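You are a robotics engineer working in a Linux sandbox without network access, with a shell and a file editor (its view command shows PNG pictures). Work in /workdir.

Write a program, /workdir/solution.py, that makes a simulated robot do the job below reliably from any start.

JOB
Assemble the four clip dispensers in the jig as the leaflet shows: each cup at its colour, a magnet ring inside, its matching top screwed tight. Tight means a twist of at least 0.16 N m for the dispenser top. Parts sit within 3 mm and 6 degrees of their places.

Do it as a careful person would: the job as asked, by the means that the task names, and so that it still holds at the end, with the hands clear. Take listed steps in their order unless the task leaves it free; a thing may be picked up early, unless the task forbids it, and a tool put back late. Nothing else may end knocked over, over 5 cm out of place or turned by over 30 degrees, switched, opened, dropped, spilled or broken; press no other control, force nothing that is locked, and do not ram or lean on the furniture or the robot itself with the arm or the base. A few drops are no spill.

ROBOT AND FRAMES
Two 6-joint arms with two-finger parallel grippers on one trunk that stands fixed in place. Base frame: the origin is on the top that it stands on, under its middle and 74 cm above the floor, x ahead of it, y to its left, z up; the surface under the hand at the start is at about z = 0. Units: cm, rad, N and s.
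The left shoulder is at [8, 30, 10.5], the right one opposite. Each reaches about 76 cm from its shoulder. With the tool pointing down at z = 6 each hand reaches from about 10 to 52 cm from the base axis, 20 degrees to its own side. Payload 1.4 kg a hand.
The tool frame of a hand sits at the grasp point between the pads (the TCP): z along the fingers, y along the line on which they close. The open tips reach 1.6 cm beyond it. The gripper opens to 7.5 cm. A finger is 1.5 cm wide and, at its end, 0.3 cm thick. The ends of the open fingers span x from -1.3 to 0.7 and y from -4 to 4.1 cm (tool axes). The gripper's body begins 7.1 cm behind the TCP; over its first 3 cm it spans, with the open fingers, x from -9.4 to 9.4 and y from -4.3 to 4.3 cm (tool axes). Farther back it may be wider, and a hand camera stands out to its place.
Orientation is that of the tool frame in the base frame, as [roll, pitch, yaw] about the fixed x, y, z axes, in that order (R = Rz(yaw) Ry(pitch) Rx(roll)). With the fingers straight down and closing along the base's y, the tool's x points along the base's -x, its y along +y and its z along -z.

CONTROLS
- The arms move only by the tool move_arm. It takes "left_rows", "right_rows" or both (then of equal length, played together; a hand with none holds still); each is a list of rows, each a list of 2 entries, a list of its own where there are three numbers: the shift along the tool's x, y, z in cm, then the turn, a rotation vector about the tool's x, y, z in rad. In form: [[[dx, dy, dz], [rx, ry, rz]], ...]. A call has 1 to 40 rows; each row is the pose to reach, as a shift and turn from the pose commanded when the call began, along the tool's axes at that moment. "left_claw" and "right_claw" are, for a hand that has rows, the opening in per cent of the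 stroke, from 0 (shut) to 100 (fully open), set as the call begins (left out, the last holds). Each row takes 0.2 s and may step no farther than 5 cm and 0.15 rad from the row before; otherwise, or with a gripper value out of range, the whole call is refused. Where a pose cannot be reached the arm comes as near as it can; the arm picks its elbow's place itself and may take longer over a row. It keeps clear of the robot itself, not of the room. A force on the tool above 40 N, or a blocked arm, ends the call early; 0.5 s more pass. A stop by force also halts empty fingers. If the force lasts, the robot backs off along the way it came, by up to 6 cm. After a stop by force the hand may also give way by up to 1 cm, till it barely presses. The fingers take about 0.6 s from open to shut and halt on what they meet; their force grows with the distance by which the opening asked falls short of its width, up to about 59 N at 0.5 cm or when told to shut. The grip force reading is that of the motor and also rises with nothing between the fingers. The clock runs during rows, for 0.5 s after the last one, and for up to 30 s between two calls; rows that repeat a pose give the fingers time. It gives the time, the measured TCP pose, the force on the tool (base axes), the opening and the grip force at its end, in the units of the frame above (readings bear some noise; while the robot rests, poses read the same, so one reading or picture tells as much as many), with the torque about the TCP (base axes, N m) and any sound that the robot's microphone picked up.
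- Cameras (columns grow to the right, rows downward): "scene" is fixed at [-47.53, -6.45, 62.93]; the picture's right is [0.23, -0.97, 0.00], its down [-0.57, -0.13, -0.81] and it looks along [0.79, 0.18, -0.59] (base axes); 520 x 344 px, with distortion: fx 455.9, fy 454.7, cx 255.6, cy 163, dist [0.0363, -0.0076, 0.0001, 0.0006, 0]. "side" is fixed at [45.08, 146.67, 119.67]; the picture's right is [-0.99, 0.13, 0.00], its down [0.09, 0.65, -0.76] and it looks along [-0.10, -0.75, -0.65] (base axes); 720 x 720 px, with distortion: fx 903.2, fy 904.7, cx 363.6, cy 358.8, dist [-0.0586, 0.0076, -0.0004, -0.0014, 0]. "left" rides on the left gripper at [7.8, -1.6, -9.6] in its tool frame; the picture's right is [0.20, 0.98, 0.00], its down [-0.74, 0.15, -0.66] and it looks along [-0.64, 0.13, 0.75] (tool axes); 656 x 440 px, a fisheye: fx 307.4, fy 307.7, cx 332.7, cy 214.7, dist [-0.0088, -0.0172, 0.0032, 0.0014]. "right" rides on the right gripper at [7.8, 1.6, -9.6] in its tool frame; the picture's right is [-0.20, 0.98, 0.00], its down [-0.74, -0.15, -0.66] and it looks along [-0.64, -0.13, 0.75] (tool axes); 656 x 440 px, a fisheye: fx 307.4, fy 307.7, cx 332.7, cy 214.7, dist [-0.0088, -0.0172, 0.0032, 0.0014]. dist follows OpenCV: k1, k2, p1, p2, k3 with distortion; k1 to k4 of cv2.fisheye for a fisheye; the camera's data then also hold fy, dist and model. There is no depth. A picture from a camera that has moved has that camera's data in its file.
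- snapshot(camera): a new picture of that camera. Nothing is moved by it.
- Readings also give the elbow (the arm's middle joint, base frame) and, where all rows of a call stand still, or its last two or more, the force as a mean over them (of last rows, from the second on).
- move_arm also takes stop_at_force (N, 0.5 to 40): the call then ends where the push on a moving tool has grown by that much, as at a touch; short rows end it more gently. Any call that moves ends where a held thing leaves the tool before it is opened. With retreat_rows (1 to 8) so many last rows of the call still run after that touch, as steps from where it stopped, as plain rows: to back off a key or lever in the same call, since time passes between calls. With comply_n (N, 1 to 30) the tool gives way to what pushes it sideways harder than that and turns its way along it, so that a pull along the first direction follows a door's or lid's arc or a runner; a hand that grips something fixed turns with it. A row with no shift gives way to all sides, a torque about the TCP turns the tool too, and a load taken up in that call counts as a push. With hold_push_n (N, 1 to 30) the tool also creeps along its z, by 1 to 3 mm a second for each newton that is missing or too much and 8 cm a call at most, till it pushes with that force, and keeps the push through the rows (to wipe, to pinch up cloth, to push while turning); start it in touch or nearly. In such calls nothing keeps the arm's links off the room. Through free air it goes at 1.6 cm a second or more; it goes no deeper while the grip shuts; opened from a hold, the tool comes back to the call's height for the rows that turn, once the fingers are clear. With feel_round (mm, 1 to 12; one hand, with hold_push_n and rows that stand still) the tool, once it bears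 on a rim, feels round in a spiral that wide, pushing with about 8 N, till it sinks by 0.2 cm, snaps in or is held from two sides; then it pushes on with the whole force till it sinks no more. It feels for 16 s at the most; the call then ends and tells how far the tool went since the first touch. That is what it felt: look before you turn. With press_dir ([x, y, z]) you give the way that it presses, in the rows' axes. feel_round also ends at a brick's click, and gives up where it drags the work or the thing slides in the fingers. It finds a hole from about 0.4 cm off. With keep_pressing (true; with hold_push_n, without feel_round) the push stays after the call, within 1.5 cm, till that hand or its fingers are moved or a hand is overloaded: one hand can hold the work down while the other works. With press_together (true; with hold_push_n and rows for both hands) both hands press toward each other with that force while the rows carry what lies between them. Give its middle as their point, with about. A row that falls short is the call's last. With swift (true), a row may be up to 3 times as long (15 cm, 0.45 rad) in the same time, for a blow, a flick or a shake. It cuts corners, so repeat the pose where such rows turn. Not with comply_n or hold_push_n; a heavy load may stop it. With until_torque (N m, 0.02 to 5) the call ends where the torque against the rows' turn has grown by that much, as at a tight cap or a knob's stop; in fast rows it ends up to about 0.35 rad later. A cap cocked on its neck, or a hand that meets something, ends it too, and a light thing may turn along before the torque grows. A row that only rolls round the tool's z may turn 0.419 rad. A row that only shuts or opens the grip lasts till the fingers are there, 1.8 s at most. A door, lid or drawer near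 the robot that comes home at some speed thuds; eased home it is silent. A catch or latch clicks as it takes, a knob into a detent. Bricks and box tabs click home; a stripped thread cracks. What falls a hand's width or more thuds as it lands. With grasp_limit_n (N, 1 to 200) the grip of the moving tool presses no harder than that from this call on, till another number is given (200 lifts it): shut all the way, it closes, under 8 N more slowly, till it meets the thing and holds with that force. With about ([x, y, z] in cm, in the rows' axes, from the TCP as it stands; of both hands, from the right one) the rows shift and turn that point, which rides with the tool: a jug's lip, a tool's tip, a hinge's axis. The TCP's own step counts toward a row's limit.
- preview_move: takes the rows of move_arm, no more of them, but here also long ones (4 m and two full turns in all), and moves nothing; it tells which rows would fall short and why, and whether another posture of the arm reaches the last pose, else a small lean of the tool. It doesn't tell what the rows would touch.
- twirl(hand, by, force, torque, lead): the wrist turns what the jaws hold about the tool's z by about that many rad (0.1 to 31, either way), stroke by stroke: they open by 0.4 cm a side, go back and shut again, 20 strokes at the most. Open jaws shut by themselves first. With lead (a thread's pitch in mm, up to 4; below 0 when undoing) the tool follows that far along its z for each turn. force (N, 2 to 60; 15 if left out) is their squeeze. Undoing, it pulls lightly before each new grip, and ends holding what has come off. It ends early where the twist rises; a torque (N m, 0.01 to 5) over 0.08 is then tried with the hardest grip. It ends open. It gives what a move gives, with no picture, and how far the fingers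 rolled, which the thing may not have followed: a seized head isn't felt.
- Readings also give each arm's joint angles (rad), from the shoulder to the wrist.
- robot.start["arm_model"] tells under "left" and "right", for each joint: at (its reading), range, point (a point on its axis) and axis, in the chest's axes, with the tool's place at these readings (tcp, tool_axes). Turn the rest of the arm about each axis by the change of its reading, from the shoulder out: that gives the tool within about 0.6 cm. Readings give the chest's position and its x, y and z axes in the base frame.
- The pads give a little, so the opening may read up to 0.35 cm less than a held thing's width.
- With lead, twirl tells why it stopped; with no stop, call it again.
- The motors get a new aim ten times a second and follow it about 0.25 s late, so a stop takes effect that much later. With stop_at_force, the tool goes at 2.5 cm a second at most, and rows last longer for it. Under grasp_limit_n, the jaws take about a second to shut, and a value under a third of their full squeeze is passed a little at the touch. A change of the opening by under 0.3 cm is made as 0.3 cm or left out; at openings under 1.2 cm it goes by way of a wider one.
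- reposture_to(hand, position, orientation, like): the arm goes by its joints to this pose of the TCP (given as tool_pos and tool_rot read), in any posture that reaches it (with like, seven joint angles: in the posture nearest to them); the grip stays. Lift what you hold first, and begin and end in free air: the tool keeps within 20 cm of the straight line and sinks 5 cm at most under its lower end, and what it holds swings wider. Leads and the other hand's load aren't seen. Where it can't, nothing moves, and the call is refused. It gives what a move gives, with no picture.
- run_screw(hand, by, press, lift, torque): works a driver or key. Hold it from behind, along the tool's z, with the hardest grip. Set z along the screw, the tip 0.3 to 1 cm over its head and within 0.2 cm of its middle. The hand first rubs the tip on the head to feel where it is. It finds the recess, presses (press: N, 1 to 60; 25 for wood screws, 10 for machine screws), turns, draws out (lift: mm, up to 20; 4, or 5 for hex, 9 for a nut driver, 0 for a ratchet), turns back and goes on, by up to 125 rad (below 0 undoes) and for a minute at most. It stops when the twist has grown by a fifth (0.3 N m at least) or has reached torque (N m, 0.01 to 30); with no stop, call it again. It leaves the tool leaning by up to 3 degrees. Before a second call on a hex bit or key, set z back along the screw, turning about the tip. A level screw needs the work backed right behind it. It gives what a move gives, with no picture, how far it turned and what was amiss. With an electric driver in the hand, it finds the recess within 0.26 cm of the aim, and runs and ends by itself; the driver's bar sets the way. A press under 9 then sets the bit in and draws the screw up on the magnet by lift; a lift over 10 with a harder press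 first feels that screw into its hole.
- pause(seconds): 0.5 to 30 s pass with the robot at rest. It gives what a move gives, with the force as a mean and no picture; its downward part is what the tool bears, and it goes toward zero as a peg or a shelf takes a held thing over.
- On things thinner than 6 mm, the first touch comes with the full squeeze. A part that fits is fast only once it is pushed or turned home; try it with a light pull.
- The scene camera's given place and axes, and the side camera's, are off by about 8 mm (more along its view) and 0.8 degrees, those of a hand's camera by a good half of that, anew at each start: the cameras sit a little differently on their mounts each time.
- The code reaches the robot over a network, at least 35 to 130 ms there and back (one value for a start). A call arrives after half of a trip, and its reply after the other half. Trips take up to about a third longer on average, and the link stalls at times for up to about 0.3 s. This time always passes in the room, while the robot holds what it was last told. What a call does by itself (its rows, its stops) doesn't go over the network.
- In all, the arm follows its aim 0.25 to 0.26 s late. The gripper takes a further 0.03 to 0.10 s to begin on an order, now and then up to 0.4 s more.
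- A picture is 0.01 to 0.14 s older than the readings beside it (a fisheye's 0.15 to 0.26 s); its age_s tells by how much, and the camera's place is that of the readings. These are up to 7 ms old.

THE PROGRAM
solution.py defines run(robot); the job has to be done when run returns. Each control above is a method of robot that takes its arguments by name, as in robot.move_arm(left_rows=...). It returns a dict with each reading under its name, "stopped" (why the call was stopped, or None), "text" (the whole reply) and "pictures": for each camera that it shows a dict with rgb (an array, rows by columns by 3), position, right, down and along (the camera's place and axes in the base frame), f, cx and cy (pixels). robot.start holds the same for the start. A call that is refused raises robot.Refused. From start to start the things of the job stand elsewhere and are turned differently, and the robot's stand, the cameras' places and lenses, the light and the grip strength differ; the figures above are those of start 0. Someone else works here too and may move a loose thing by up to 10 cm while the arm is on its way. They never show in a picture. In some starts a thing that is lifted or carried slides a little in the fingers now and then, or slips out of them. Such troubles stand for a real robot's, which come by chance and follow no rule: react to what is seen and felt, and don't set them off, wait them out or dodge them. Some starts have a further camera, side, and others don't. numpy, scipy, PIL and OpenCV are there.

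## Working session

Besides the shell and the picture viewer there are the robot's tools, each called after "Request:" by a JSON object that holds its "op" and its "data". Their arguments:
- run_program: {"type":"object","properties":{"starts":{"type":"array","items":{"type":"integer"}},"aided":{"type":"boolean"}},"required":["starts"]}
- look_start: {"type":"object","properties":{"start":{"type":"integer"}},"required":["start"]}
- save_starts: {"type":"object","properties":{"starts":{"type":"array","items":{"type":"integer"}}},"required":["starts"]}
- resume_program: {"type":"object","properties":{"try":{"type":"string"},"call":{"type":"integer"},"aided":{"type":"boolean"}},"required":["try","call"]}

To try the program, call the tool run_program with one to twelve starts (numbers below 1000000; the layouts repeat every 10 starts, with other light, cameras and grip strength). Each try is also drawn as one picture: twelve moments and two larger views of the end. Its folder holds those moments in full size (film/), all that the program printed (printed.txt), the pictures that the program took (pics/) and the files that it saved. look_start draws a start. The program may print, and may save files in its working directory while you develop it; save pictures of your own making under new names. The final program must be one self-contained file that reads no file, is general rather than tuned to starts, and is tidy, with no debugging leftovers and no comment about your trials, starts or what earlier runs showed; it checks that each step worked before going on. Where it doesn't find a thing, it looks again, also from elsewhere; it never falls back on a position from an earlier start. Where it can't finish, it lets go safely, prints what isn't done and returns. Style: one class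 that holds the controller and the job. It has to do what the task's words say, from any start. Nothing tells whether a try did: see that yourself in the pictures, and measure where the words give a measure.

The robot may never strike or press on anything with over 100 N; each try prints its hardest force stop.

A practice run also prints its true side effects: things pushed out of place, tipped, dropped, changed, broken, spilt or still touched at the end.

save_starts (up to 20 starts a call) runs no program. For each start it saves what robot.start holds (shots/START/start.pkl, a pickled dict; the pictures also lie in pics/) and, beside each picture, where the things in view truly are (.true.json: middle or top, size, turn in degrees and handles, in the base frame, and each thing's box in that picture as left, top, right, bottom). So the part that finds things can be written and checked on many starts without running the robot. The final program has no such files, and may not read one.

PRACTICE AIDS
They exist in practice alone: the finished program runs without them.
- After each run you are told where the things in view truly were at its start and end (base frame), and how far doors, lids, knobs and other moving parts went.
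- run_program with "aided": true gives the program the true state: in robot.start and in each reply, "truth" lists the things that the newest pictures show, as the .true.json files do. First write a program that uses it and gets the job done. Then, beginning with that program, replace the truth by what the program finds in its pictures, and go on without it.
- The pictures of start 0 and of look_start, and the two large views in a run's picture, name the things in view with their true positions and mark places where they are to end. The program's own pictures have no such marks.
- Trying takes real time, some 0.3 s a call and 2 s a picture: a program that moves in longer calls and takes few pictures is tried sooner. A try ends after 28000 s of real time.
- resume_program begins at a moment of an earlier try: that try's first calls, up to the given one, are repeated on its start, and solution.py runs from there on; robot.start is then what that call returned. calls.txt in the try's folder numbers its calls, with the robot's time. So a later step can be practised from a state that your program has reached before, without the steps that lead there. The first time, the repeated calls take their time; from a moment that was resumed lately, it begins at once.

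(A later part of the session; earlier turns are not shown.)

```bash
cd /workdir && cat src/b_ctrl.py
```

```text
class DispenserJob:
    """The controller of both arms, and the job."""

    def __init__(self, robot):
        self.robot = robot
        self.left, self.right = (self.new_hand(name) for name in ("left", "right"))
        self.jig = self.board = None
        self.order = COLOURS
        self.loose = []
        self.placed = {}
        self.take_readings(robot.start)

    def new_hand(self, name):
        start = self.robot.start
        model, chest = start["arm_model"][name], frame_of(start["chest axes"], start["chest position"])
        axes = np.array(model["axis"])[JOINTS] @ chest[:3, :3].T
        hand = Record(name=name, axes=axes / norm(axes, axis=1, keepdims=True),
                      points=carried(chest, model["point"])[JOINTS],
                      tool=chest @ frame_of(model["tool_axes"], model["tcp"]),
                      reference=np.array(model["at"])[JOINTS], limits=np.array(model["range"])[JOINTS],
                      side=1 if name == "left" else -1, skew=np.eye(4), held=None, located=False)
        picture = start["pictures"][name]
        hand.mount = inv(hand.tool) @ frame_of([picture[key] for key in ("right", "down", "along")],
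                                               picture["position"])
        return hand

    # ------------------------------------------------------------------------ motors

    def take_readings(self, reply):
        self.reply = reply
        for hand in (self.left, self.right):
            hand.angles = np.array(reply[hand.name + "_joint angles"])[JOINTS]
            hand.width = reply[hand.name + "_gripper_width"]

    def tool(self, hand):
        """Where the tool truly is, as far as the last picture tells."""
        return forward(hand, hand.angles, hand.skew)

    def anchor(self, hand):
        """Command the arm to where it stands, so that its command is known again."""
        hand.aim, hand.command = hand.angles.copy(), forward(hand, hand.angles)
        self.take_readings(self.robot.reposture_to(
            hand=hand.name, position=hand.command[:3, 3].tolist(),
            orientation=Rotation.from_matrix(hand.command[:3, :3]).as_euler("xyz").tolist(),
            like=list(self.reply[hand.name + "_joint angles"])))

    def play(self, hand, aims, opening=None, **options):
        """Send the motors through these joint aims, a row each."""
        rows, last = [], hand.command
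        aims = np.clip(aims, hand.limits[:, 0] + 0.005, hand.limits[:, 1] - 0.005)
        for aim in aims:
            goal = forward(hand, aim)
            step = difference(goal, last)
            count = int(max(norm(step[:3]) / 4.5, norm(step[3:]) / 0.135)) + 1
            rows += [nudged(last, step * (k + 1) / count) for k in range(count)]
            last = goal
        if opening is not None:
            options[hand.name + "_claw"] = float(np.clip(100 * opening / STROKE, 0, 100))
        for first in range(0, len(rows), 40):
            steps = [inv(hand.command) @ row for row in rows[first:first + 40]]
            options[hand.name + "_rows"] = [[step[:3, 3].tolist(), turn_of(step).tolist()] for step in steps]
            self.take_readings(self.robot.move_arm(**options))
            reason = self.reply["stopped"]
            if reason or "out of reach" in self.reply["text"]:
                self.anchor(hand)
                raise Trouble(f"the {hand.name} arm was stopped: {reason or 'out of reach'}")
            hand.command = hand.command @ steps[-1]
        hand.aim = aims[-1]

    def lead(self, hand, angles, way):
        """How far each aim has to run ahead for its joint to turn this way."""
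        reach = norm(forward(hand, angles)[:2, 3] - hand.points[0, :2])
        back, ahead = LAG + reach * LAG_PER_REACH
        return np.where(way > 0, ahead, -back) * (way != 0)

    def follow(self, hand, path, relax=True, **options):
        """Lead the joints along a path of readings, each aim ahead by its joint's friction."""
        aims, lead, turned = [], np.zeros(6), hand.angles
        for angles in path:
            moving = abs(angles - turned) > 0.001
            lead = np.where(moving, self.lead(hand, angles, angles - turned), lead)
            turned = np.where(moving, angles, turned)
            aims.append(angles + lead)
        self.play(hand, aims + [aims[-1]] * 2 + [path[-1]] * relax, **options)

    def grip(self, hand, opening, **options):
        self.play(hand, [hand.aim], opening, **options)

    def trim(self, hand, steps):
        """Turn some joints a little and leave the others stuck in their friction."""
        way = np.sign(steps)
        ahead = np.maximum(way * (hand.aim - hand.angles), way * self.lead(hand, hand.angles, way))
        start = np.where(way, hand.angles + way * ahead, hand.aim)
        self.play(hand, [start + steps * share for share in (0.3, 0.7, 1, 1)])

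    # ------------------------------------------------------------------------ ways

    def solve(self, hand, goal, seed):
        """The joint readings at which the tool is truly at the goal, and how far out of range they are."""
        if seed is None:
            bearing = self.bearing(hand, goal)
            seed = (-hand.side * bearing, 0.5, 1.4, 1.1, 1.57, hand.side * wrapped(yaw_of(goal) - bearing))
        angles = inverse(hand, goal, seed, hand.skew)
        if angles is None or angles[2] < 0.45:
            return None, 0.12
        return angles, 0.025 + max(*(hand.limits[:, 0] - angles), *(angles - hand.limits[:, 1]))

    def posture(self, hand, goal, seed=None):
        angles, excess = self.solve(hand, goal, seed)
        return None if excess > 0 else angles

    def leaning(self, hand, goal, seed=None):
        """As posture, but with the fingers swung outward as far as the wrist's range asks."""
        bearing, lean = self.bearing(hand, goal), 0
        for _ in range(12):
            turn = lean * np.array([0, 0, 0, np.sin(bearing), -np.cos(bearing), 0])
            angles, excess = self.solve(hand, nudged(goal, turn), seed)
            if excess <= 0:
                return angles if lean < 0.5 else None
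            lean += 0.003 + 0.4 * excess
        return None

    def bearing(self, hand, frame):
        return np.arctan2(*(frame[:3, 3] - hand.points[0])[1::-1])

    def line(self, hand, angles, goal, pace=3.0):
        """Postures along the straight way from these angles to the goal, or None."""
        start, path = forward(hand, angles, hand.skew), []
        step = difference(goal, start)
        for share in eased(max(norm(step[:3]), 30 * norm(step[3:])), pace):
            angles = self.leaning(hand, nudged(start, step * share), angles)
            if angles is None:
                return None
            path.append(angles)
        return path

    def swing(self, hand, start, end):
        """Postures from start to end with the joints turning evenly and the height kept even."""
        first, last = (forward(hand, angles, hand.skew) for angles in (start, end))
        path = []
        for share in eased(max(apart(first, last), 30 * abs(end - start).max()), 3.0):
            angles = start + share * (end - start)
            tool = forward(hand, angles, hand.skew)
            tool[2, 3] = first[2, 3] + share * (last[2, 3] - first[2, 3])
            level = self.leaning(hand, tool, angles)
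            path.append(angles if level is None else level)
        return path

    def hull(self, hand, angles, width):
        """Balls that fill the forearm, the hand and its load: centres and radii."""
        tool, links = chain(hand, angles, hand.skew)
        elbow, wrist, motor = (carried(links[k], hand.points[k]) for k in (2, 3, 4))
        fine = np.vstack(finger_points(width))
        fine = np.vstack([fine, (fine[::2] + fine[1::2]) / 2])
        if hand.held:
            fine = np.vstack([fine, carried(hand.held.pose, hand.held.outline.points[::4])])
        centres = np.vstack([carried(tool, np.vstack([fine, BODY[:, :3], hand.mount[:3, 3]])),
                             motor, np.linspace(wrist, elbow, 5)])
        return centres, np.r_[np.zeros(len(fine)), BODY[:, 3], 2.2, 4.5, np.full(5, 3.5)]

    def clearance(self, hand, angles, width, ignore=None):
        """The least distance from this posture to the room, the parts and the other arm."""
        points, radii = self.hull(hand, angles, width)
        other = self.right if hand is self.left else self.left
        centres, sizes = self.hull(other, other.angles, other.width)
        gaps = [points[:, 2] + 1.0 * (radii == 0), trunk_distance(points) - 1,
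                (cdist(points, centres) - sizes).min(axis=1) - 2]
        gaps += [part_distance(part, points) for part in self.parts() if part is not ignore]
        if self.jig:
            gaps.append(jig_distance(self.jig.pose, points))
        if self.board is not None:
            gaps.append(board_distance(self.board, points) - 0.5)
        return (np.min(gaps, axis=0) - radii).min()

    def lifted(self, hand, angles, height):
        """The posture drawn back along the fingers toward this height, as far as the arm reaches."""
        tool = forward(hand, angles, hand.skew)
        for distance in np.arange((tool[2, 3] - height) / tool[2, 2], 0.5, -1.5):
            higher = self.leaning(hand, backed(tool, distance), angles)
            if higher is not None:
                return higher
        return angles

    def routes(self, hand, end):
        """Ways to a posture, the lowest and most direct first."""
        for height, radius in product((0, 4.5, 6.5, 8.5, 11, 14, 18, 23), (None, 27)):
            up, over = (self.lifted(hand, angles, height) for angles in (hand.angles, end))
            stations = [up, over]
            if radius:
                for angles in (up, over):
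                    tool = forward(hand, angles, hand.skew)
                    bearing = self.bearing(hand, tool)
                    tool[:2, 3] = hand.points[0, :2] + radius * np.array([np.cos(bearing), np.sin(bearing)])
                    tool[2, 3] = max(height, tool[2, 3])
                    stations.insert(-1, self.leaning(hand, tool, angles))
            if any(station is None for station in stations):
                continue
            legs = [self.swing(hand, *pair) for pair in zip(stations, stations[1:])]
            if up is not hand.angles:
                legs.insert(0, self.line(hand, hand.angles, forward(hand, up, hand.skew)))
            if over is not end:
                legs.append(self.line(hand, over, forward(hand, end, hand.skew)))
            if all(legs):
                yield sum(legs, [])

    def travel(self, hand, goal, opening=None):
        """Take the tool to the goal by a way that keeps clear of everything."""
        end = self.leaning(hand, goal)
        if end is None:
            raise Trouble(f"the {hand.name} arm does not reach")
        width = max(hand.width, opening or 0)
        best, least = None, 1.2
        for path in self.routes(hand, end):
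            room = np.array([self.clearance(hand, angles, width) for angles in path])
            places = np.array([forward(hand, angles, hand.skew)[:3, 3] for angles in path])
            wanted = np.minimum(*(room[k] - 0.2 + 0.25 * norm(places - places[k], axis=1) for k in (0, -1)))
            shortfall = (np.minimum(wanted, 2.0) - room).max()
            if shortfall < least:
                best, least = path, shortfall
            if shortfall <= 0:
                break
        if best is None:
            raise Trouble(f"the {hand.name} arm has no free way")
        trace('travel', hand.name, goal[:3, 3], len(best), 'short', least, 'zmax', max(forward(hand, a)[2, 3] for a in best))  #D
        self.follow(hand, best, opening=opening)

    def move(self, hand, goal, pace=2.0, **options):
        path = self.line(hand, hand.angles, goal, pace)
        if path is None:
            raise Trouble(f"the {hand.name} arm does not reach")
        self.follow(hand, path, **options)

    # ------------------------------------------------------------------------ looking

    def parts(self):
        return self.loose + list(self.placed.values())

    def snapshot(self, hand):
        picture = self.robot.snapshot(camera=hand.name)["pictures"][hand.name]
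        return Record(picture=picture, angles=hand.angles.copy(), width=hand.width)

    def prepare(self, hand, view):
        view.masks, view.slopes = tints_of(view.picture["rgb"])
        view.hidden = hidden_mask(view.picture, hand.mount, view.width)
        view.mount, view.tool = hand.mount, forward(hand, view.angles, hand.skew)
        return view

    def adopt(self, hand, view, tool):
        """Take a fitted tool pose as the truth about this arm's readings."""
        read, links = chain(hand, view.angles, np.eye(4))
        view.tool, hand.skew = tool, inv(links[5]) @ tool @ inv(read) @ links[5]

    def calibrate_mount(self, hand, views):
        """Shift the camera on the hand so that the fingertips appear where they are seen."""
        pictures = [self.robot.start["pictures"][hand.name]] + [view.picture for view in views]
        lines = sight_lines(pictures[0], hand.mount, find_fingertips(pictures))
        span = STROKE + 2 * FINGERTIP[1]
        depths = np.linalg.lstsq(np.c_[-lines[0], lines[1]], (0, span, 0), rcond=None)[0]
        position = np.array([FINGERTIP[0], 0, FINGERTIP[2]]) - depths @ lines / 2
        trace('mount', position)  #D
        if norm(position - hand.mount[:3, 3]) > 2.5:
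            return False
        hand.mount[:3, 3] = position
        return True

    def locate_jig(self, hand, view):
        """Find the jig by its labels and, from it, how far off this arm's readings are."""
        labels = find_labels(view)
        if labels is None:
            return False
        order, pixels = zip(*labels)
        places = on_level(view.picture, view.tool @ view.mount, pixels, PLATE_TOP)
        along = places[0] - places[-1]
        seen = upright(*places.mean(axis=0)[:2], 0, np.arctan2(along[1], along[0])) @ pose((0, -LABEL_Y, 0))
        jig = Record(outline=jig_outline(order), doubt=np.array([3, 3, 1e-3, 1e-4, 1e-4, 0.2]))
        doubt = np.array([0.1, 0.1, 0.5, 0.05, 0.05, 0.005])
        spots = [(x, LABEL_Y, PLATE_TOP) for x in POCKETS]

        def gaps(steps):
            frame, tool = nudged(seen, steps[6:] * jig.doubt), nudged(view.tool, steps[:6] * doubt)
            return np.r_[(project(view.picture, tool @ view.mount, carried(frame, spots)) - pixels).ravel(), steps]

        steps = least_squares(gaps, np.zeros(12)).x
        jig.pose = nudged(seen, steps[6:] * jig.doubt)
        rough = altered(view, tool=nudged(view.tool, steps[:6] * doubt))
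        tool = fit_outlines(rough, [jig], doubt, (9, 6, 4, 2.5, 2.5))
        if jig.match < 0.55:
            return False
        self.order = order
        self.jig = altered(jig, pose=upright(*jig.pose[:2, 3], 0, yaw_of(jig.pose)), doubt=FIXED)
        self.adopt(hand, view, tool)
        hand.located = True
        return True

    def square_up(self, hand, views):
        """Shift and turn the jig so that the hand's places, as seen from it, agree with the readings."""
        seen, read = (np.array([tool[:2, 3] @ (1, 1j) for tool in tools]) for tools in
                      ([view.tool for view in views], [forward(hand, view.angles) for view in views]))
        turn = np.angle(np.vdot(seen - seen.mean(), read - read.mean()))
        shift = read.mean() - seen.mean() * np.exp(1j * turn)
        change = upright(shift.real, shift.imag, 0, turn)
        self.jig.pose = change @ self.jig.pose
        return change

    def exposed(self, view, body):
        """The body with those samples of its outline that neither the jig nor another part hides."""
        points = carried(body.pose, body.outline.points)
        lines = (view.tool @ view.mount)[:3, 3] - points
        lines /= norm(lines, axis=1, keepdims=True)
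        probes = np.concatenate([points + lines * distance for distance in (0.6, 1, 1.5, 2.2, 3.2, 4.5, 6, 8)])
        gaps = [jig_distance(self.jig.pose, probes)]
        gaps += [part_distance(part, probes) for part in self.parts() if apart(part.pose, body.pose) > 1]
        return altered(body, outline=portion(body.outline, np.reshape(gaps, (-1, len(points))).min(axis=0) > 0.15))

    def register(self, hand, view, reaches=(14, 9, 5, 3, 2.5), doubt=DRIFT):
        """Fit the camera to the jig and to the known parts together; they follow the fit."""
        camera = inv(view.tool @ view.mount)
        parts = [part for part in self.parts() if norm(carried(camera, part.pose[:3, 3])) < 30]
        trials = [self.exposed(view, body) for body in [self.jig] + parts]
        self.adopt(hand, view, fit_outlines(view, trials, doubt, reaches))
        view.jig_hits = trials[0].hits
        for part in self.parts():
            part.seen = False
        for part, trial in zip(parts, trials[1:]):
            part.seen = trial.match > 0.5 and trial.hits > 14
            part.stat = f"{trial.hits}/{trial.match:.2f}"  #D
            if part.seen and trial.share > 0.3:
                part.pose = trial.pose

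    def watch_load(self, hand, view):
        """Measure how the held part sits in the fingers, and mask it for the other fits."""
        part = altered(hand.held, doubt=IN_HAND)
        fit_outlines(altered(view, tool=np.eye(4)), [part], FIXED, (16, 10, 6, 4, 2.5, 2.5))
        trace('  load', part.hits, part.match, difference(part.pose, hand.held.pose) * DEG)  #D
        if part.match < 0.3:
            raise Trouble(f"the {part.kind} is not seen in the fingers")
        # Distance is poorly seen, so it may change only as much as the part has moved in the picture.
        step, ray = (part.pose[:3, 3] - start[:3, 3] for start in (hand.held.pose, hand.mount))
        ray /= norm(ray)
        limit = 1.5 * max(norm(np.cross(step, ray)) - 0.05, 0)
        part.pose[:3, 3] += ray * (np.clip(step @ ray, -limit, limit) - step @ ray)
        hand.held.pose = part.pose
        view.hidden = covered(view.hidden, view.picture, view.mount, [carried(part.pose, part.outline.points)])

    def look(self, hand):
        view = self.prepare(hand, self.snapshot(hand))
        if hand.held:
            self.watch_load(hand, view)
        before = view.tool  #D
        self.register(hand, view)
        trace('  look', view.jig_hits, " ".join([p.kind[0] + p.tint[0] + p.stat for p in self.parts() if p.seen][:3]), difference(view.tool, before) * DEG)  #D
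        if hand.held: trace('     held', hand.held.pose[:3, 3], vs_truth(self, view.tool @ hand.held.pose, hand.held.kind))  #D
        return view

    def detect(self, view, kind, tint):
        """All parts of this kind and tint that stand on the table in this view, the surest first."""
        camera = view.tool @ view.mount
        centre = camera[:2, 3] + 12 * camera[:2, 2]
        found = []
        for x, y in candidates(view, kind, tint, centre, 26):
            sight = np.linspace((x, y, 0), camera[:3, 3], 12)
            if board_distance(self.board, sight).min() < 0.5 or jig_distance(self.jig.pose, sight[:1]) < 0:
                continue
            trials = [new_part(kind, tint, upright(x, y, 0, yaw))
                      for yaw in (np.arange(4) * np.pi / 8 if kind == "cup" else [0])]
            for trial in trials:
                fit_outlines(view, [trial], FIXED, (5, 3, 2.5))
            best = max(trials, key=lambda trial: trial.hits)
            if best.match > 0.55 and best.share > 0.5 and best.hits > 20:
                found.append(best)
        found.sort(key=lambda part: -part.hits)
        return [part for index, part in enumerate(found)
                if all(apart(part.pose, other.pose) > 2.5 for other in found[:index])]

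    def unplaced(self, kind, tint):
        """How many parts of this kind and tint have to lie on the table."""
        away = list(self.placed.values()) + [hand.held for hand in (self.left, self.right) if hand.held]
        return (4 if kind == "ring" else 1) - sum((part.kind, part.tint) == (kind, tint) for part in away)

    def lying(self, kind, tint):
        return [part for part in self.loose if (part.kind, part.tint) == (kind, tint)]

    def forget(self, part):
        self.loose = [other for other in self.loose if other is not part]

    def scan(self, view):
        """Search a view for all loose parts; a sighting replaces the nearest or oldest record."""
        for kind, tint in PARTS:
            count = self.unplaced(kind, tint)
            for part in self.detect(view, kind, tint)[:count] if count else []:
                known = self.lying(kind, tint)
                same = [other for other in known if apart(other.pose, part.pose) < 2.5]
                if not same: trace('  new', kind, tint, part.pose[:2, 3], deg(yaw_of(part.pose)), part.hits, part.match, [k.pose[:2, 3] for k in known])  #D
                if same or len(known) >= count:
                    self.forget((same or sorted(known, key=lambda other: other.seen))[0])
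                part.doubt = 0.3 * part.doubt
                self.loose.append(part)

    def lookout(self, hand, index):
        (x, y, z), yaw, tilt = LOOKOUTS[index]
        return tool_pose((x, hand.side * y, z), hand.side * yaw, tilt)

    def survey(self):
        """Look round with the left hand for the jig, the leaflet and the parts."""
        hand, views = self.left, []
        self.anchor(hand)
        for index in range(len(LOOKOUTS)):
            if self.jig and index > 3:
                break
            self.travel(hand, self.lookout(hand, index), STROKE)
            views.append(self.snapshot(hand))
            if index > 0 and not self.jig and self.calibrate_mount(hand, views):
                if any(self.locate_jig(hand, self.prepare(hand, view)) for view in views):
                    for view in views:
                        self.register(hand, self.prepare(hand, view))
                    self.board = find_board(views, self.jig.pose)[0]
        if not self.jig:
            raise Trouble("the jig is not to be seen")
        for view in views:
            self.register(hand, self.prepare(hand, view))
        change = self.square_up(hand, [view for view in views if view.jig_hits > 100])
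        for view in views:
            self.adopt(hand, view, change @ view.tool)
        self.board, score = find_board(views, self.jig.pose)
        trace('jig', self.jig.pose[:2, 3], deg(yaw_of(self.jig.pose)), [v.jig_hits for v in views], 'board', self.board[:2, 3], deg(yaw_of(self.board)), score)  #D
        for view in views:
            self.scan(view)
```

```bash
cd /workdir && cat src/c_job.py src/dev.py src/exp5.py src/exp6.py
```

```text
    # ------------------------------------------------------------------------ fine motion

    def correction(self, hand, goal, joints, twist):
        """Turns of these joints alone that best take the tool to the goal, and the error left."""
        tool, jacobian = jacobian_of(hand, hand.angles, hand.skew)
        error, steps = difference(goal, tool), np.zeros(6)
        weights = np.array([1, 1, 1, 1, 1, twist])
        steps[joints] = np.linalg.lstsq(jacobian[:, joints] * weights[:, None], error * weights, rcond=None)[0]
        return steps, error - jacobian @ steps

    def hover(self, hand, goal, gap):
        """The pose from which the shoulder alone lowers the tool by gap into the goal."""
        angles = self.posture(hand, goal, hand.angles)
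        if angles is None:
            raise Trouble(f"the {hand.name} arm does not reach")
        angles[SHOULDER] += gap / jacobian_of(hand, angles, hand.skew)[1][2, SHOULDER]
        return forward(hand, angles, hand.skew)

    def line_up(self, hand, sight, gap, tolerance):
        """Come to hover gap over the pose that sight() measures, and trim with the wrist."""
        goal = sight()
        for attempt in range(10):
            steps, rest = self.correction(hand, goal, [SHOULDER] + WRIST, 3)
            miss = self.correction(hand, goal, [SHOULDER], 0)[1]
            height = self.tool(hand)[2, 3] - goal[2, 3]
            trace(' line_up', attempt, 'miss', miss * DEG, 'h', height, 'rest tilt', deg(norm(rest[3:5])), deg(steps))  #D
            if norm(rest[3:5]) > 0.035 or norm(miss[:2]) > 0.9 or not 0.3 * gap < height < gap + 0.5:
                self.move(hand, self.hover(hand, goal, gap), 1.0)
            elif norm(miss[:2]) > tolerance * (1 + attempt / 8) or abs(miss[5]) > 0.02:
                steps[SHOULDER] = 0
                self.trim(hand, np.where(abs(steps) > 0.0015, steps, 0))
            else:
                return goal
            goal = sight()
        raise Trouble(f"the {hand.name} hand does not line up")

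    def sink(self, hand, height, relax=True):
        """Lower the tool to this height by the shoulder alone."""
        tool, jacobian = jacobian_of(hand, hand.angles, hand.skew)
        step = np.eye(6)[SHOULDER] * (height - tool[2, 3]) / jacobian[2, SHOULDER]
        self.follow(hand, [hand.angles + share * step for share in eased(abs(height - tool[2, 3]), 0.4)], relax)

    # ------------------------------------------------------------------------ picking

    def grasp_pose(self, part, yaw, tilt):
        """The tool's pose for taking a part, at the yaw nearest to this one that its shape allows."""
        if part.kind == "cup":
            yaw += wrapped(yaw_of(part.pose) - yaw, np.pi / 2)
        x, z = PAD_POINT[part.kind]
        return tool_pose(carried(part.pose, GRIP_HEIGHT[part.kind] * UP), yaw, tilt) @ pose((-x, 0, -z))

    def room_at(self, hand, tool, width, ignore):
        """The clearance at a pose and on the way down to it; -inf where the arm does not reach."""
        room, angles = np.inf, None
        for distance in (0, 2, 5):
            angles = (self.leaning if distance > 2 else self.posture)(hand, backed(tool, distance), angles)
            if angles is None:
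                return -np.inf
            room = min(room, self.clearance(hand, angles, width, ignore))
        return room

    def best_grasp(self, hand, part, tilts):
        """The grasp that has the most room for the least tilt and twist, or None."""
        bearing = self.bearing(hand, part.pose)
        twists = np.radians(np.arange(-105, 106, 15))
        if part.kind == "cup":
            twists = wrapped(yaw_of(part.pose) - bearing, np.pi / 2) + np.radians([-90, 0, 90])
        options = sorted((3 * abs(tilt) + 0.5 * abs(twist), twist, tilt) for twist in twists for tilt in tilts)
        best = None
        for cost, twist, tilt in options:
            if best and best.cost <= cost:
                break
            room = self.room_at(hand, self.grasp_pose(part, bearing + twist, tilt), open_for(part), part)
            cost += 4 * max(1.2 - room, 0)
            if room > 0.3 and not (best and best.cost <= cost):
                best = Record(hand=hand, part=part, yaw=bearing + twist, tilt=tilt, cost=cost, room=room)
        return best

    def plan_pick(self, parts):
        """The best grasp among these parts: upright by the left hand if possible."""
        for hands, tilts in (([self.left], [0]), ([self.left, self.right], np.radians(np.arange(-20, 60, 7.5)[::1] + 5))):
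            grasps = [self.best_grasp(hand, part, tilts) for hand in hands for part in parts]
            grasps = [grasp for grasp in grasps if grasp and (grasp.room > 0.6 or len(hands) > 1)]
            if grasps:
                return min(grasps, key=lambda grasp: grasp.cost)
        raise Trouble(f"no {parts[0].kind} can be reached")

    def pick(self, grasp):
        """Take a part up; the hand ends just above the table."""
        hand, part = grasp.hand, grasp.part
        trace('PICK', hand.name, part.kind, part.tint, part.pose[:2, 3], 'yaw', deg(grasp.yaw), 'tilt', deg(grasp.tilt), 'room', grasp.room)  #D
        self.travel(hand, backed(self.grasp_pose(part, grasp.yaw, grasp.tilt), 5), open_for(part))
        self.scan(self.look(hand))
        found = [other for other in self.lying(part.kind, part.tint) if other.seen and apart(other.pose, part.pose) < 2]
        if not found:
            self.forget(part)
            raise Trouble(f"the {part.kind} is no longer where it was")
        part = found[0]
        if self.room_at(hand, self.grasp_pose(part, grasp.yaw, grasp.tilt), open_for(part), part) < min(grasp.room, 0.8) - 0.3:
            raise Trouble(f"something is in the way of the {part.kind}")

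        def sight():
            self.look(hand)
            if not part.seen:
                raise Trouble(f"the {part.kind} is not between the fingers")
            return self.grasp_pose(part, grasp.yaw, grasp.tilt)

        self.move(hand, self.hover(hand, self.grasp_pose(part, grasp.yaw, grasp.tilt), 0.8))
        goal = self.line_up(hand, sight, 0.8, 0.3 if part.kind == "cup" else 0.17)
        for _ in range(3):
            self.sink(hand, goal[2, 3])
            goal = sight()
            trace(' at grasp', difference(goal, self.tool(hand)) * DEG)  #D
            if abs(self.tool(hand)[2, 3] - goal[2, 3]) < (0.4 if part.kind == "cup" else 0.15):
                break
        self.grip(hand, 0, grasp_limit_n=GRIP_FORCE[part.kind])
        trace(' closed', hand.width, self.reply[hand.name + '_gripper_force'])  #D
        if abs(hand.width - 2 * RADIUS[part.kind] + 0.1) > 0.45:
            raise Trouble(f"the fingers missed the {part.kind}")
        tool = self.tool(hand)
        self.forget(part)
        part.pose = inv(tool) @ upright(*part.pose[:3, 3], yaw_of(tool))
        part.pose[1, 3] = 0
        hand.held = part
        self.move(hand, raised(tool, 1.5))
        self.look(hand)

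    def let_go(self, hand):
        """Open the fingers a little and draw them back; returns the part, at its pose."""
        part, tool = hand.held, self.tool(hand)
        self.grip(hand, open_for(part))
        part.pose, hand.held = tool @ part.pose, None
        self.move(hand, backed(self.tool(hand), 4.5))
        return part

    # ------------------------------------------------------------------------ setting down

    def free_spot(self, hand):
        """The nearest place on the table where the held part can be left for an upright grasp."""
        part, here = hand.held, self.tool(hand) @ hand.held.pose
        twist = yaw_of(here) - self.bearing(hand, here)
        places = carried(self.jig.pose, [(x, y, 0) for x in range(-32, 31, 2) for y in range(-8, 23, 2)])
        room = np.min([part_distance(other, places) for other in self.parts()]
                      + [jig_distance(self.jig.pose, places), board_distance(self.board, places),
                         trunk_distance(places)], axis=0)
        order = np.argsort(norm(places - here[:3, 3], axis=1) + 6 * np.maximum(6.5 - room, 0))
        for place in places[order[room[order] > 4]]:
            spot = upright(*place, self.bearing(hand, pose(place)) + twist)
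            if self.room_at(hand, raised(spot, 0.5) @ inv(part.pose), open_for(part), None) > 1.0:
                hand.held = None
                grasp = self.best_grasp(self.left, altered(part, pose=raised(spot, 0)), [0])
                hand.held = part
                if grasp and grasp.room > 1.1 and self.posture(self.left, raised(self.grasp_pose(grasp.part, grasp.yaw, 0), 4)) is not None:
                    return spot
        raise Trouble(f"there is no free place for the {part.kind}")

    def set_down(self, hand, spot):
        """Stand the held part on the table."""
        trace('SET DOWN', spot[:2, 3])  #D
        self.travel(hand, raised(spot, 1.5) @ inv(hand.held.pose))
        self.look(hand)
        self.move(hand, raised(spot, -0.25) @ inv(hand.held.pose), 0.5)
        trace(' down', difference(self.tool(hand) @ hand.held.pose, spot) * DEG)  #D
        part = self.let_go(hand)
        part.pose = upright(*part.pose[:2, 3], 0, yaw_of(part.pose))
        self.loose.append(part)
        self.look(hand)

    def fetch(self, parts):
        """Get one of these parts into the upright left hand, by way of the table if need be."""
        grasp = self.plan_pick(parts)
        if grasp.tilt or grasp.hand is self.right:
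            self.pick(grasp)
            self.set_down(grasp.hand, self.free_spot(grasp.hand))
            grasp = self.plan_pick(self.loose[-1:])
        self.pick(grasp)

    # ------------------------------------------------------------------------ assembling

    def pocket(self, slot):
        return self.jig.pose @ upright(POCKETS[slot], 0, POCKET_FLOOR, -np.pi / 2)

    def bring_over(self, hand, seat, height, twists):
        """Carry the held part over its seat, twisted so that the arm has room; returns that twist."""
        def cost(twist):
            tool = seat @ upright(0, 0, height, twist) @ inv(hand.held.pose)
            angles = self.posture(hand, tool)
            return np.inf if angles is None else abs(twist) + 2 * max(1.5 - self.clearance(hand, angles, hand.width), 0)

        twist = min(twists, key=cost)
        trace('OVER', deg(twist), cost(twist))  #D
        self.travel(hand, seat @ upright(0, 0, height, twist) @ inv(hand.held.pose))
        return twist

    def insert_cup(self):
        hand = self.left
        slot = self.order.index(hand.held.tint)
        depth = POCKET_RIM - POCKET_FLOOR
        twist = self.bring_over(hand, self.pocket(slot), depth + 2, np.radians([0, 90, -90]))
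        seat = self.pocket(slot) @ upright(0, 0, 0, twist)

        def sight():
            self.look(hand)
            return raised(seat, depth - 0.1) @ inv(hand.held.pose)

        goal = self.line_up(hand, sight, 0.6, 0.07)
        self.sink(hand, goal[2, 3] - depth - 0.1)
        hand.held.outline = neck_outline(hand.held.tint)
        self.look(hand)
        trace(' inserted', difference(self.tool(hand) @ hand.held.pose, seat) * DEG)  #D
        if (self.tool(hand) @ hand.held.pose)[2, 3] > POCKET_FLOOR + 0.5:
            raise Trouble("the cup rests on the pocket's rim")
        cup = self.let_go(hand)
        cup.pose, cup.doubt = seat, np.array([0.1, 0.1, 0.01, 1e-4, 1e-4, 1e-4])
        self.placed["cup", slot] = cup
        self.look(hand)
        trace(' placed', cup.seen, difference(cup.pose, seat) * DEG)  #D

    def insert_ring(self, slot):
        hand, cup = self.left, self.placed["cup", slot]
        mouth = lambda twist: upright(*cup.pose[:2, 3], POCKET_FLOOR + MOUTH, yaw_of(self.pocket(slot)) + twist)
        twist = self.bring_over(hand, mouth(0), 2.5, np.radians([0, -30, 30, -60, 60, -90]))

        def sight():
            self.look(hand)
            trace('   cup', cup.seen, cup.stat, difference(cup.pose, self.pocket(slot))[:3])  #D
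            return raised(mouth(twist), -0.1) @ inv(hand.held.pose)

        goal = self.line_up(hand, sight, 0.6, 0.05)
        self.sink(hand, goal[2, 3] - 0.55)
        self.look(hand)
        trace(' inserted', difference(self.tool(hand) @ hand.held.pose, mouth(twist)) * DEG)  #D
        ring = self.let_go(hand)
        self.placed["ring", slot] = ring
        self.look(hand)

    def seat_top(self, slot):
        hand = self.left
        cup = self.placed["cup", slot]
        yaw = yaw_of(self.pocket(slot)) + np.radians(30)
        mouth = lambda: upright(*cup.pose[:2, 3], POCKET_FLOOR + MOUTH, yaw)
        self.travel(hand, raised(mouth(), 3) @ inv(hand.held.pose))

        def sight():
            self.look(hand)
            trace('   cup', cup.seen, cup.stat, difference(cup.pose, self.pocket(slot))[:3])  #D
            return raised(mouth(), -0.1) @ inv(hand.held.pose)

        goal = self.line_up(hand, sight, 0.9, 0.06)
        self.sink(hand, goal[2, 3] - 1.2, False)
        self.look(hand)
        trace(' seated', difference(self.tool(hand) @ hand.held.pose, mouth()) * DEG, self.reply['left_wrist_force'])  #D

import pickle, time, traceback
np.set_printoptions(suppress=True, linewidth=250, precision=2)
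deg=np.degrees; DEG=np.array([1,1,1,57.3,57.3,57.3]); REC=[None]; TR=[]
def trace(*a):
    r=REC[0]; line=' '.join([str(r.n if r else '')]+[f'{x:.2f}' if isinstance(x,(float,np.floating)) else str(x) for x in a])
    TR.append(line)
    if r is None: print(line)
class Recorder:
    def __init__(s, robot):
        s._r=robot; s.start=robot.start; s.Refused=robot.Refused; s.log=[('start',{},dict(robot.start))]; s.n=0; s.truth=robot.start.get('truth'); REC[0]=s; s.states={}; TR.clear()
    def __getattr__(s, name):
        def call(**kw):
            t0=time.time(); r=getattr(s._r,name)(**kw); s.n+=1; d=dict(r); d['real']=time.time()-t0
            if d.get('pictures'): d['pictures']={k:{**p,'rgb':cv2.imencode('.jpg',p['rgb'],[cv2.IMWRITE_JPEG_QUALITY,95,cv2.IMWRITE_JPEG_SAMPLING_FACTOR,cv2.IMWRITE_JPEG_SAMPLING_FACTOR_444])[1]} for k,p in d['pictures'].items()}
            s.log.append((name,kw,d))
            if name=='snapshot': s.truth=r.get('truth')
            return r
        return call
    def mark(s,job):
        s.states[s.n]=pickle.dumps({k:v for k,v in vars(job).items() if k!='robot'}); trace('MARK')
    def save(s):
        pickle.dump(s.log,open('log.pkl','wb')); pickle.dump(s.states,open('states.pkl','wb')); open('trace.txt','w').write('\n'.join(TR)+'\n')
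def restored(rec,run,n):
    j=DispenserJob.__new__(DispenserJob); vars(j).update(pickle.loads(pickle.load(open(f'/workdir/runs/{run}/states.pkl','rb'))[n])); j.robot=rec; rec.n=n
    rec.log[0]=('start',{'n0':n},pickle.load(open(f'/workdir/runs/{run}/log.pkl','rb'))[0][2]); rec.start=rec.log[0][2]
    return fresh(j)
def fresh(j):
    j.jig.outline=jig_outline(j.order)
    for p in j.loose+[h.held for h in (j.left,j.right) if h.held]: p.outline=part_outline(p.kind,p.tint)
    for (k,_),p in j.placed.items(): p.outline=neck_outline(p.tint) if k=='cup' else part_outline(p.kind,p.tint)
    return j
def tr(rec,*names):
    if rec.truth: trace('   TRUTH',[(t['name'].split()[-1],t['centre'],t.get('yaw'),t.get('tilt')) for t in rec.truth if 'centre' in t and any(n in t['name'] for n in names) and t['centre'][2]>3.2])
def vs_truth(j,frame,kind):
    r=REC[0]
    if r is None or not r.truth: return ''
    T=upright(36.77,9.89,0,np.radians(45))@inv(j.jig.pose); c=carried(T@frame,(0,0,{'cup':2.9,'ring':.5,'top':1.0}[kind]))
    t=min((t for t in r.truth if kind in t['name']),key=lambda t:norm(c-t['centre']),default=None)
    return '' if t is None else f"true-est {np.array(t['centre'])-c} tilt {t['tilt']}"
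def turn(j,h,c,angle,press,tq,pace=np.radians(6)):
    t0_=j.tool(h); a=h.angles; path=[]
    for s in eased(abs(angle),pace):
        th=s*angle
        g=pose(c)@upright(0,0,-press-0.3*th/6.28,-th)@pose(-c)@t0_
        a=j.leaning(h,g,a); path.append(a)
    try: j.follow(h,path,False,**({'until_torque':tq} if tq else {}))
    except Trouble as e: trace('STOP',e); trace(j.robot.log[-2][2]['text'][:900]); return False
    trace('step',deg(h.angles[5]),'lag',deg(h.aim-h.angles),'F',j.reply['left_wrist_force'],'T',j.reply['left_ft_torque'],'w',h.width,j.reply.get('sound'))
    return True
def run(robot):
    rec=Recorder(robot); j=restored(rec,'013_start1',113)
    t0=time.time(); h=j.left
    try:
        j.seat_top(1); rec.mark(j); tr(rec,'cup','ring','top')
        c=j.placed['cup',1].pose[:3,3]
        for k in range(3):
            turn(j,h,c,np.radians(38),0.6,0.2)
            j.look(h); tr(rec,'cup','ring','top')
        rec.mark(j)
    except Exception:
        trace(traceback.format_exc()[-500:]); trace(j.reply['text']); print(traceback.format_exc()[-300:])
    finally:
        trace('real',time.time()-t0,'cpu',time.process_time()); rec.save()
def turn(j,h,c,angle,press,tq,pace=np.radians(6)):
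    t0_=j.tool(h); a=h.angles; path=[]
    for s in eased(abs(angle),pace):
        th=s*angle
        g=pose(c)@upright(0,0,-press-0.3*th/6.28,-th)@pose(-c)@t0_
        a=j.leaning(h,g,a); path.append(a)
    try: j.follow(h,path,False,**({'until_torque':tq} if tq else {}))
    except Trouble as e: trace('STOP',e); trace(j.robot.log[-2][2]['text'][:900]); return False
    trace('step',deg(h.angles[5]),'lag',deg(h.aim-h.angles),'F',j.reply['left_wrist_force'],'T',j.reply['left_ft_torque'],'w',h.width,j.reply.get('sound'))
    return True
def regrip(j,h,c,to):
    j.grip(h,6.4); top=h.held; top.pose,h.held=j.tool(h)@top.pose,None
    top.doubt=np.array([.2,.2,.2,1e-4,1e-4,1e-4]); top.pose=upright(*top.pose[:3,3]); j.placed['top',1]=top
    yaw=j.bearing(h,top.pose)+to; y0=yaw_of(j.tool(h)); span=(yaw-y0)%(2*np.pi); a=h.angles; path=[]
    for s in eased(span,np.radians(7.5)):
        a=j.leaning(h,j.grasp_pose(top,y0+s*span,0),a); path.append(a)
    j.follow(h,path); j.look(h); trace('regrip',top.seen,top.stat,difference(j.grasp_pose(top,yaw,0),j.tool(h))*DEG,vs_truth(j,top.pose,'top'))
    j.grip(h,0,grasp_limit_n=40); trace('closed',h.width,j.reply['left_ft_torque'])
    del j.placed['top',1]; top.pose=inv(j.tool(h))@upright(*top.pose[:3,3],yaw_of(j.tool(h))); top.pose[1,3]=0; h.held=top
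def run(robot):
    rec=Recorder(robot); j=restored(rec,'014_start1',129)
    t0=time.time(); h=j.left; c=j.placed['cup',1].pose[:3,3]
    try:
        regrip(j,h,c,np.radians(108)); turn(j,h,c,np.radians(216),1.2,0.2); j.look(h); tr(rec,'top','cup')
        regrip(j,h,c,np.radians(108)); rec.mark(j); turn(j,h,c,np.radians(118),1.2,0.2); j.look(h); tr(rec,'top','cup')
        for k in range(16):
            j.play(h,[h.aim-np.radians([0,0,0,0,0,2.])]); r=j.reply
            trace('q6',deg(h.angles[5]),'lag',deg(h.aim-h.angles),'T',r['left_ft_torque'],'F',r['left_wrist_force'],r.get('sound'))
            if k%4==3: j.look(h); tr(rec,'top','cup')
    except Exception:
        trace(traceback.format_exc()[-500:]); trace(j.reply['text']); print(traceback.format_exc()[-300:])
    finally:
        trace('real',time.time()-t0,'cpu',time.process_time()); rec.save()
```

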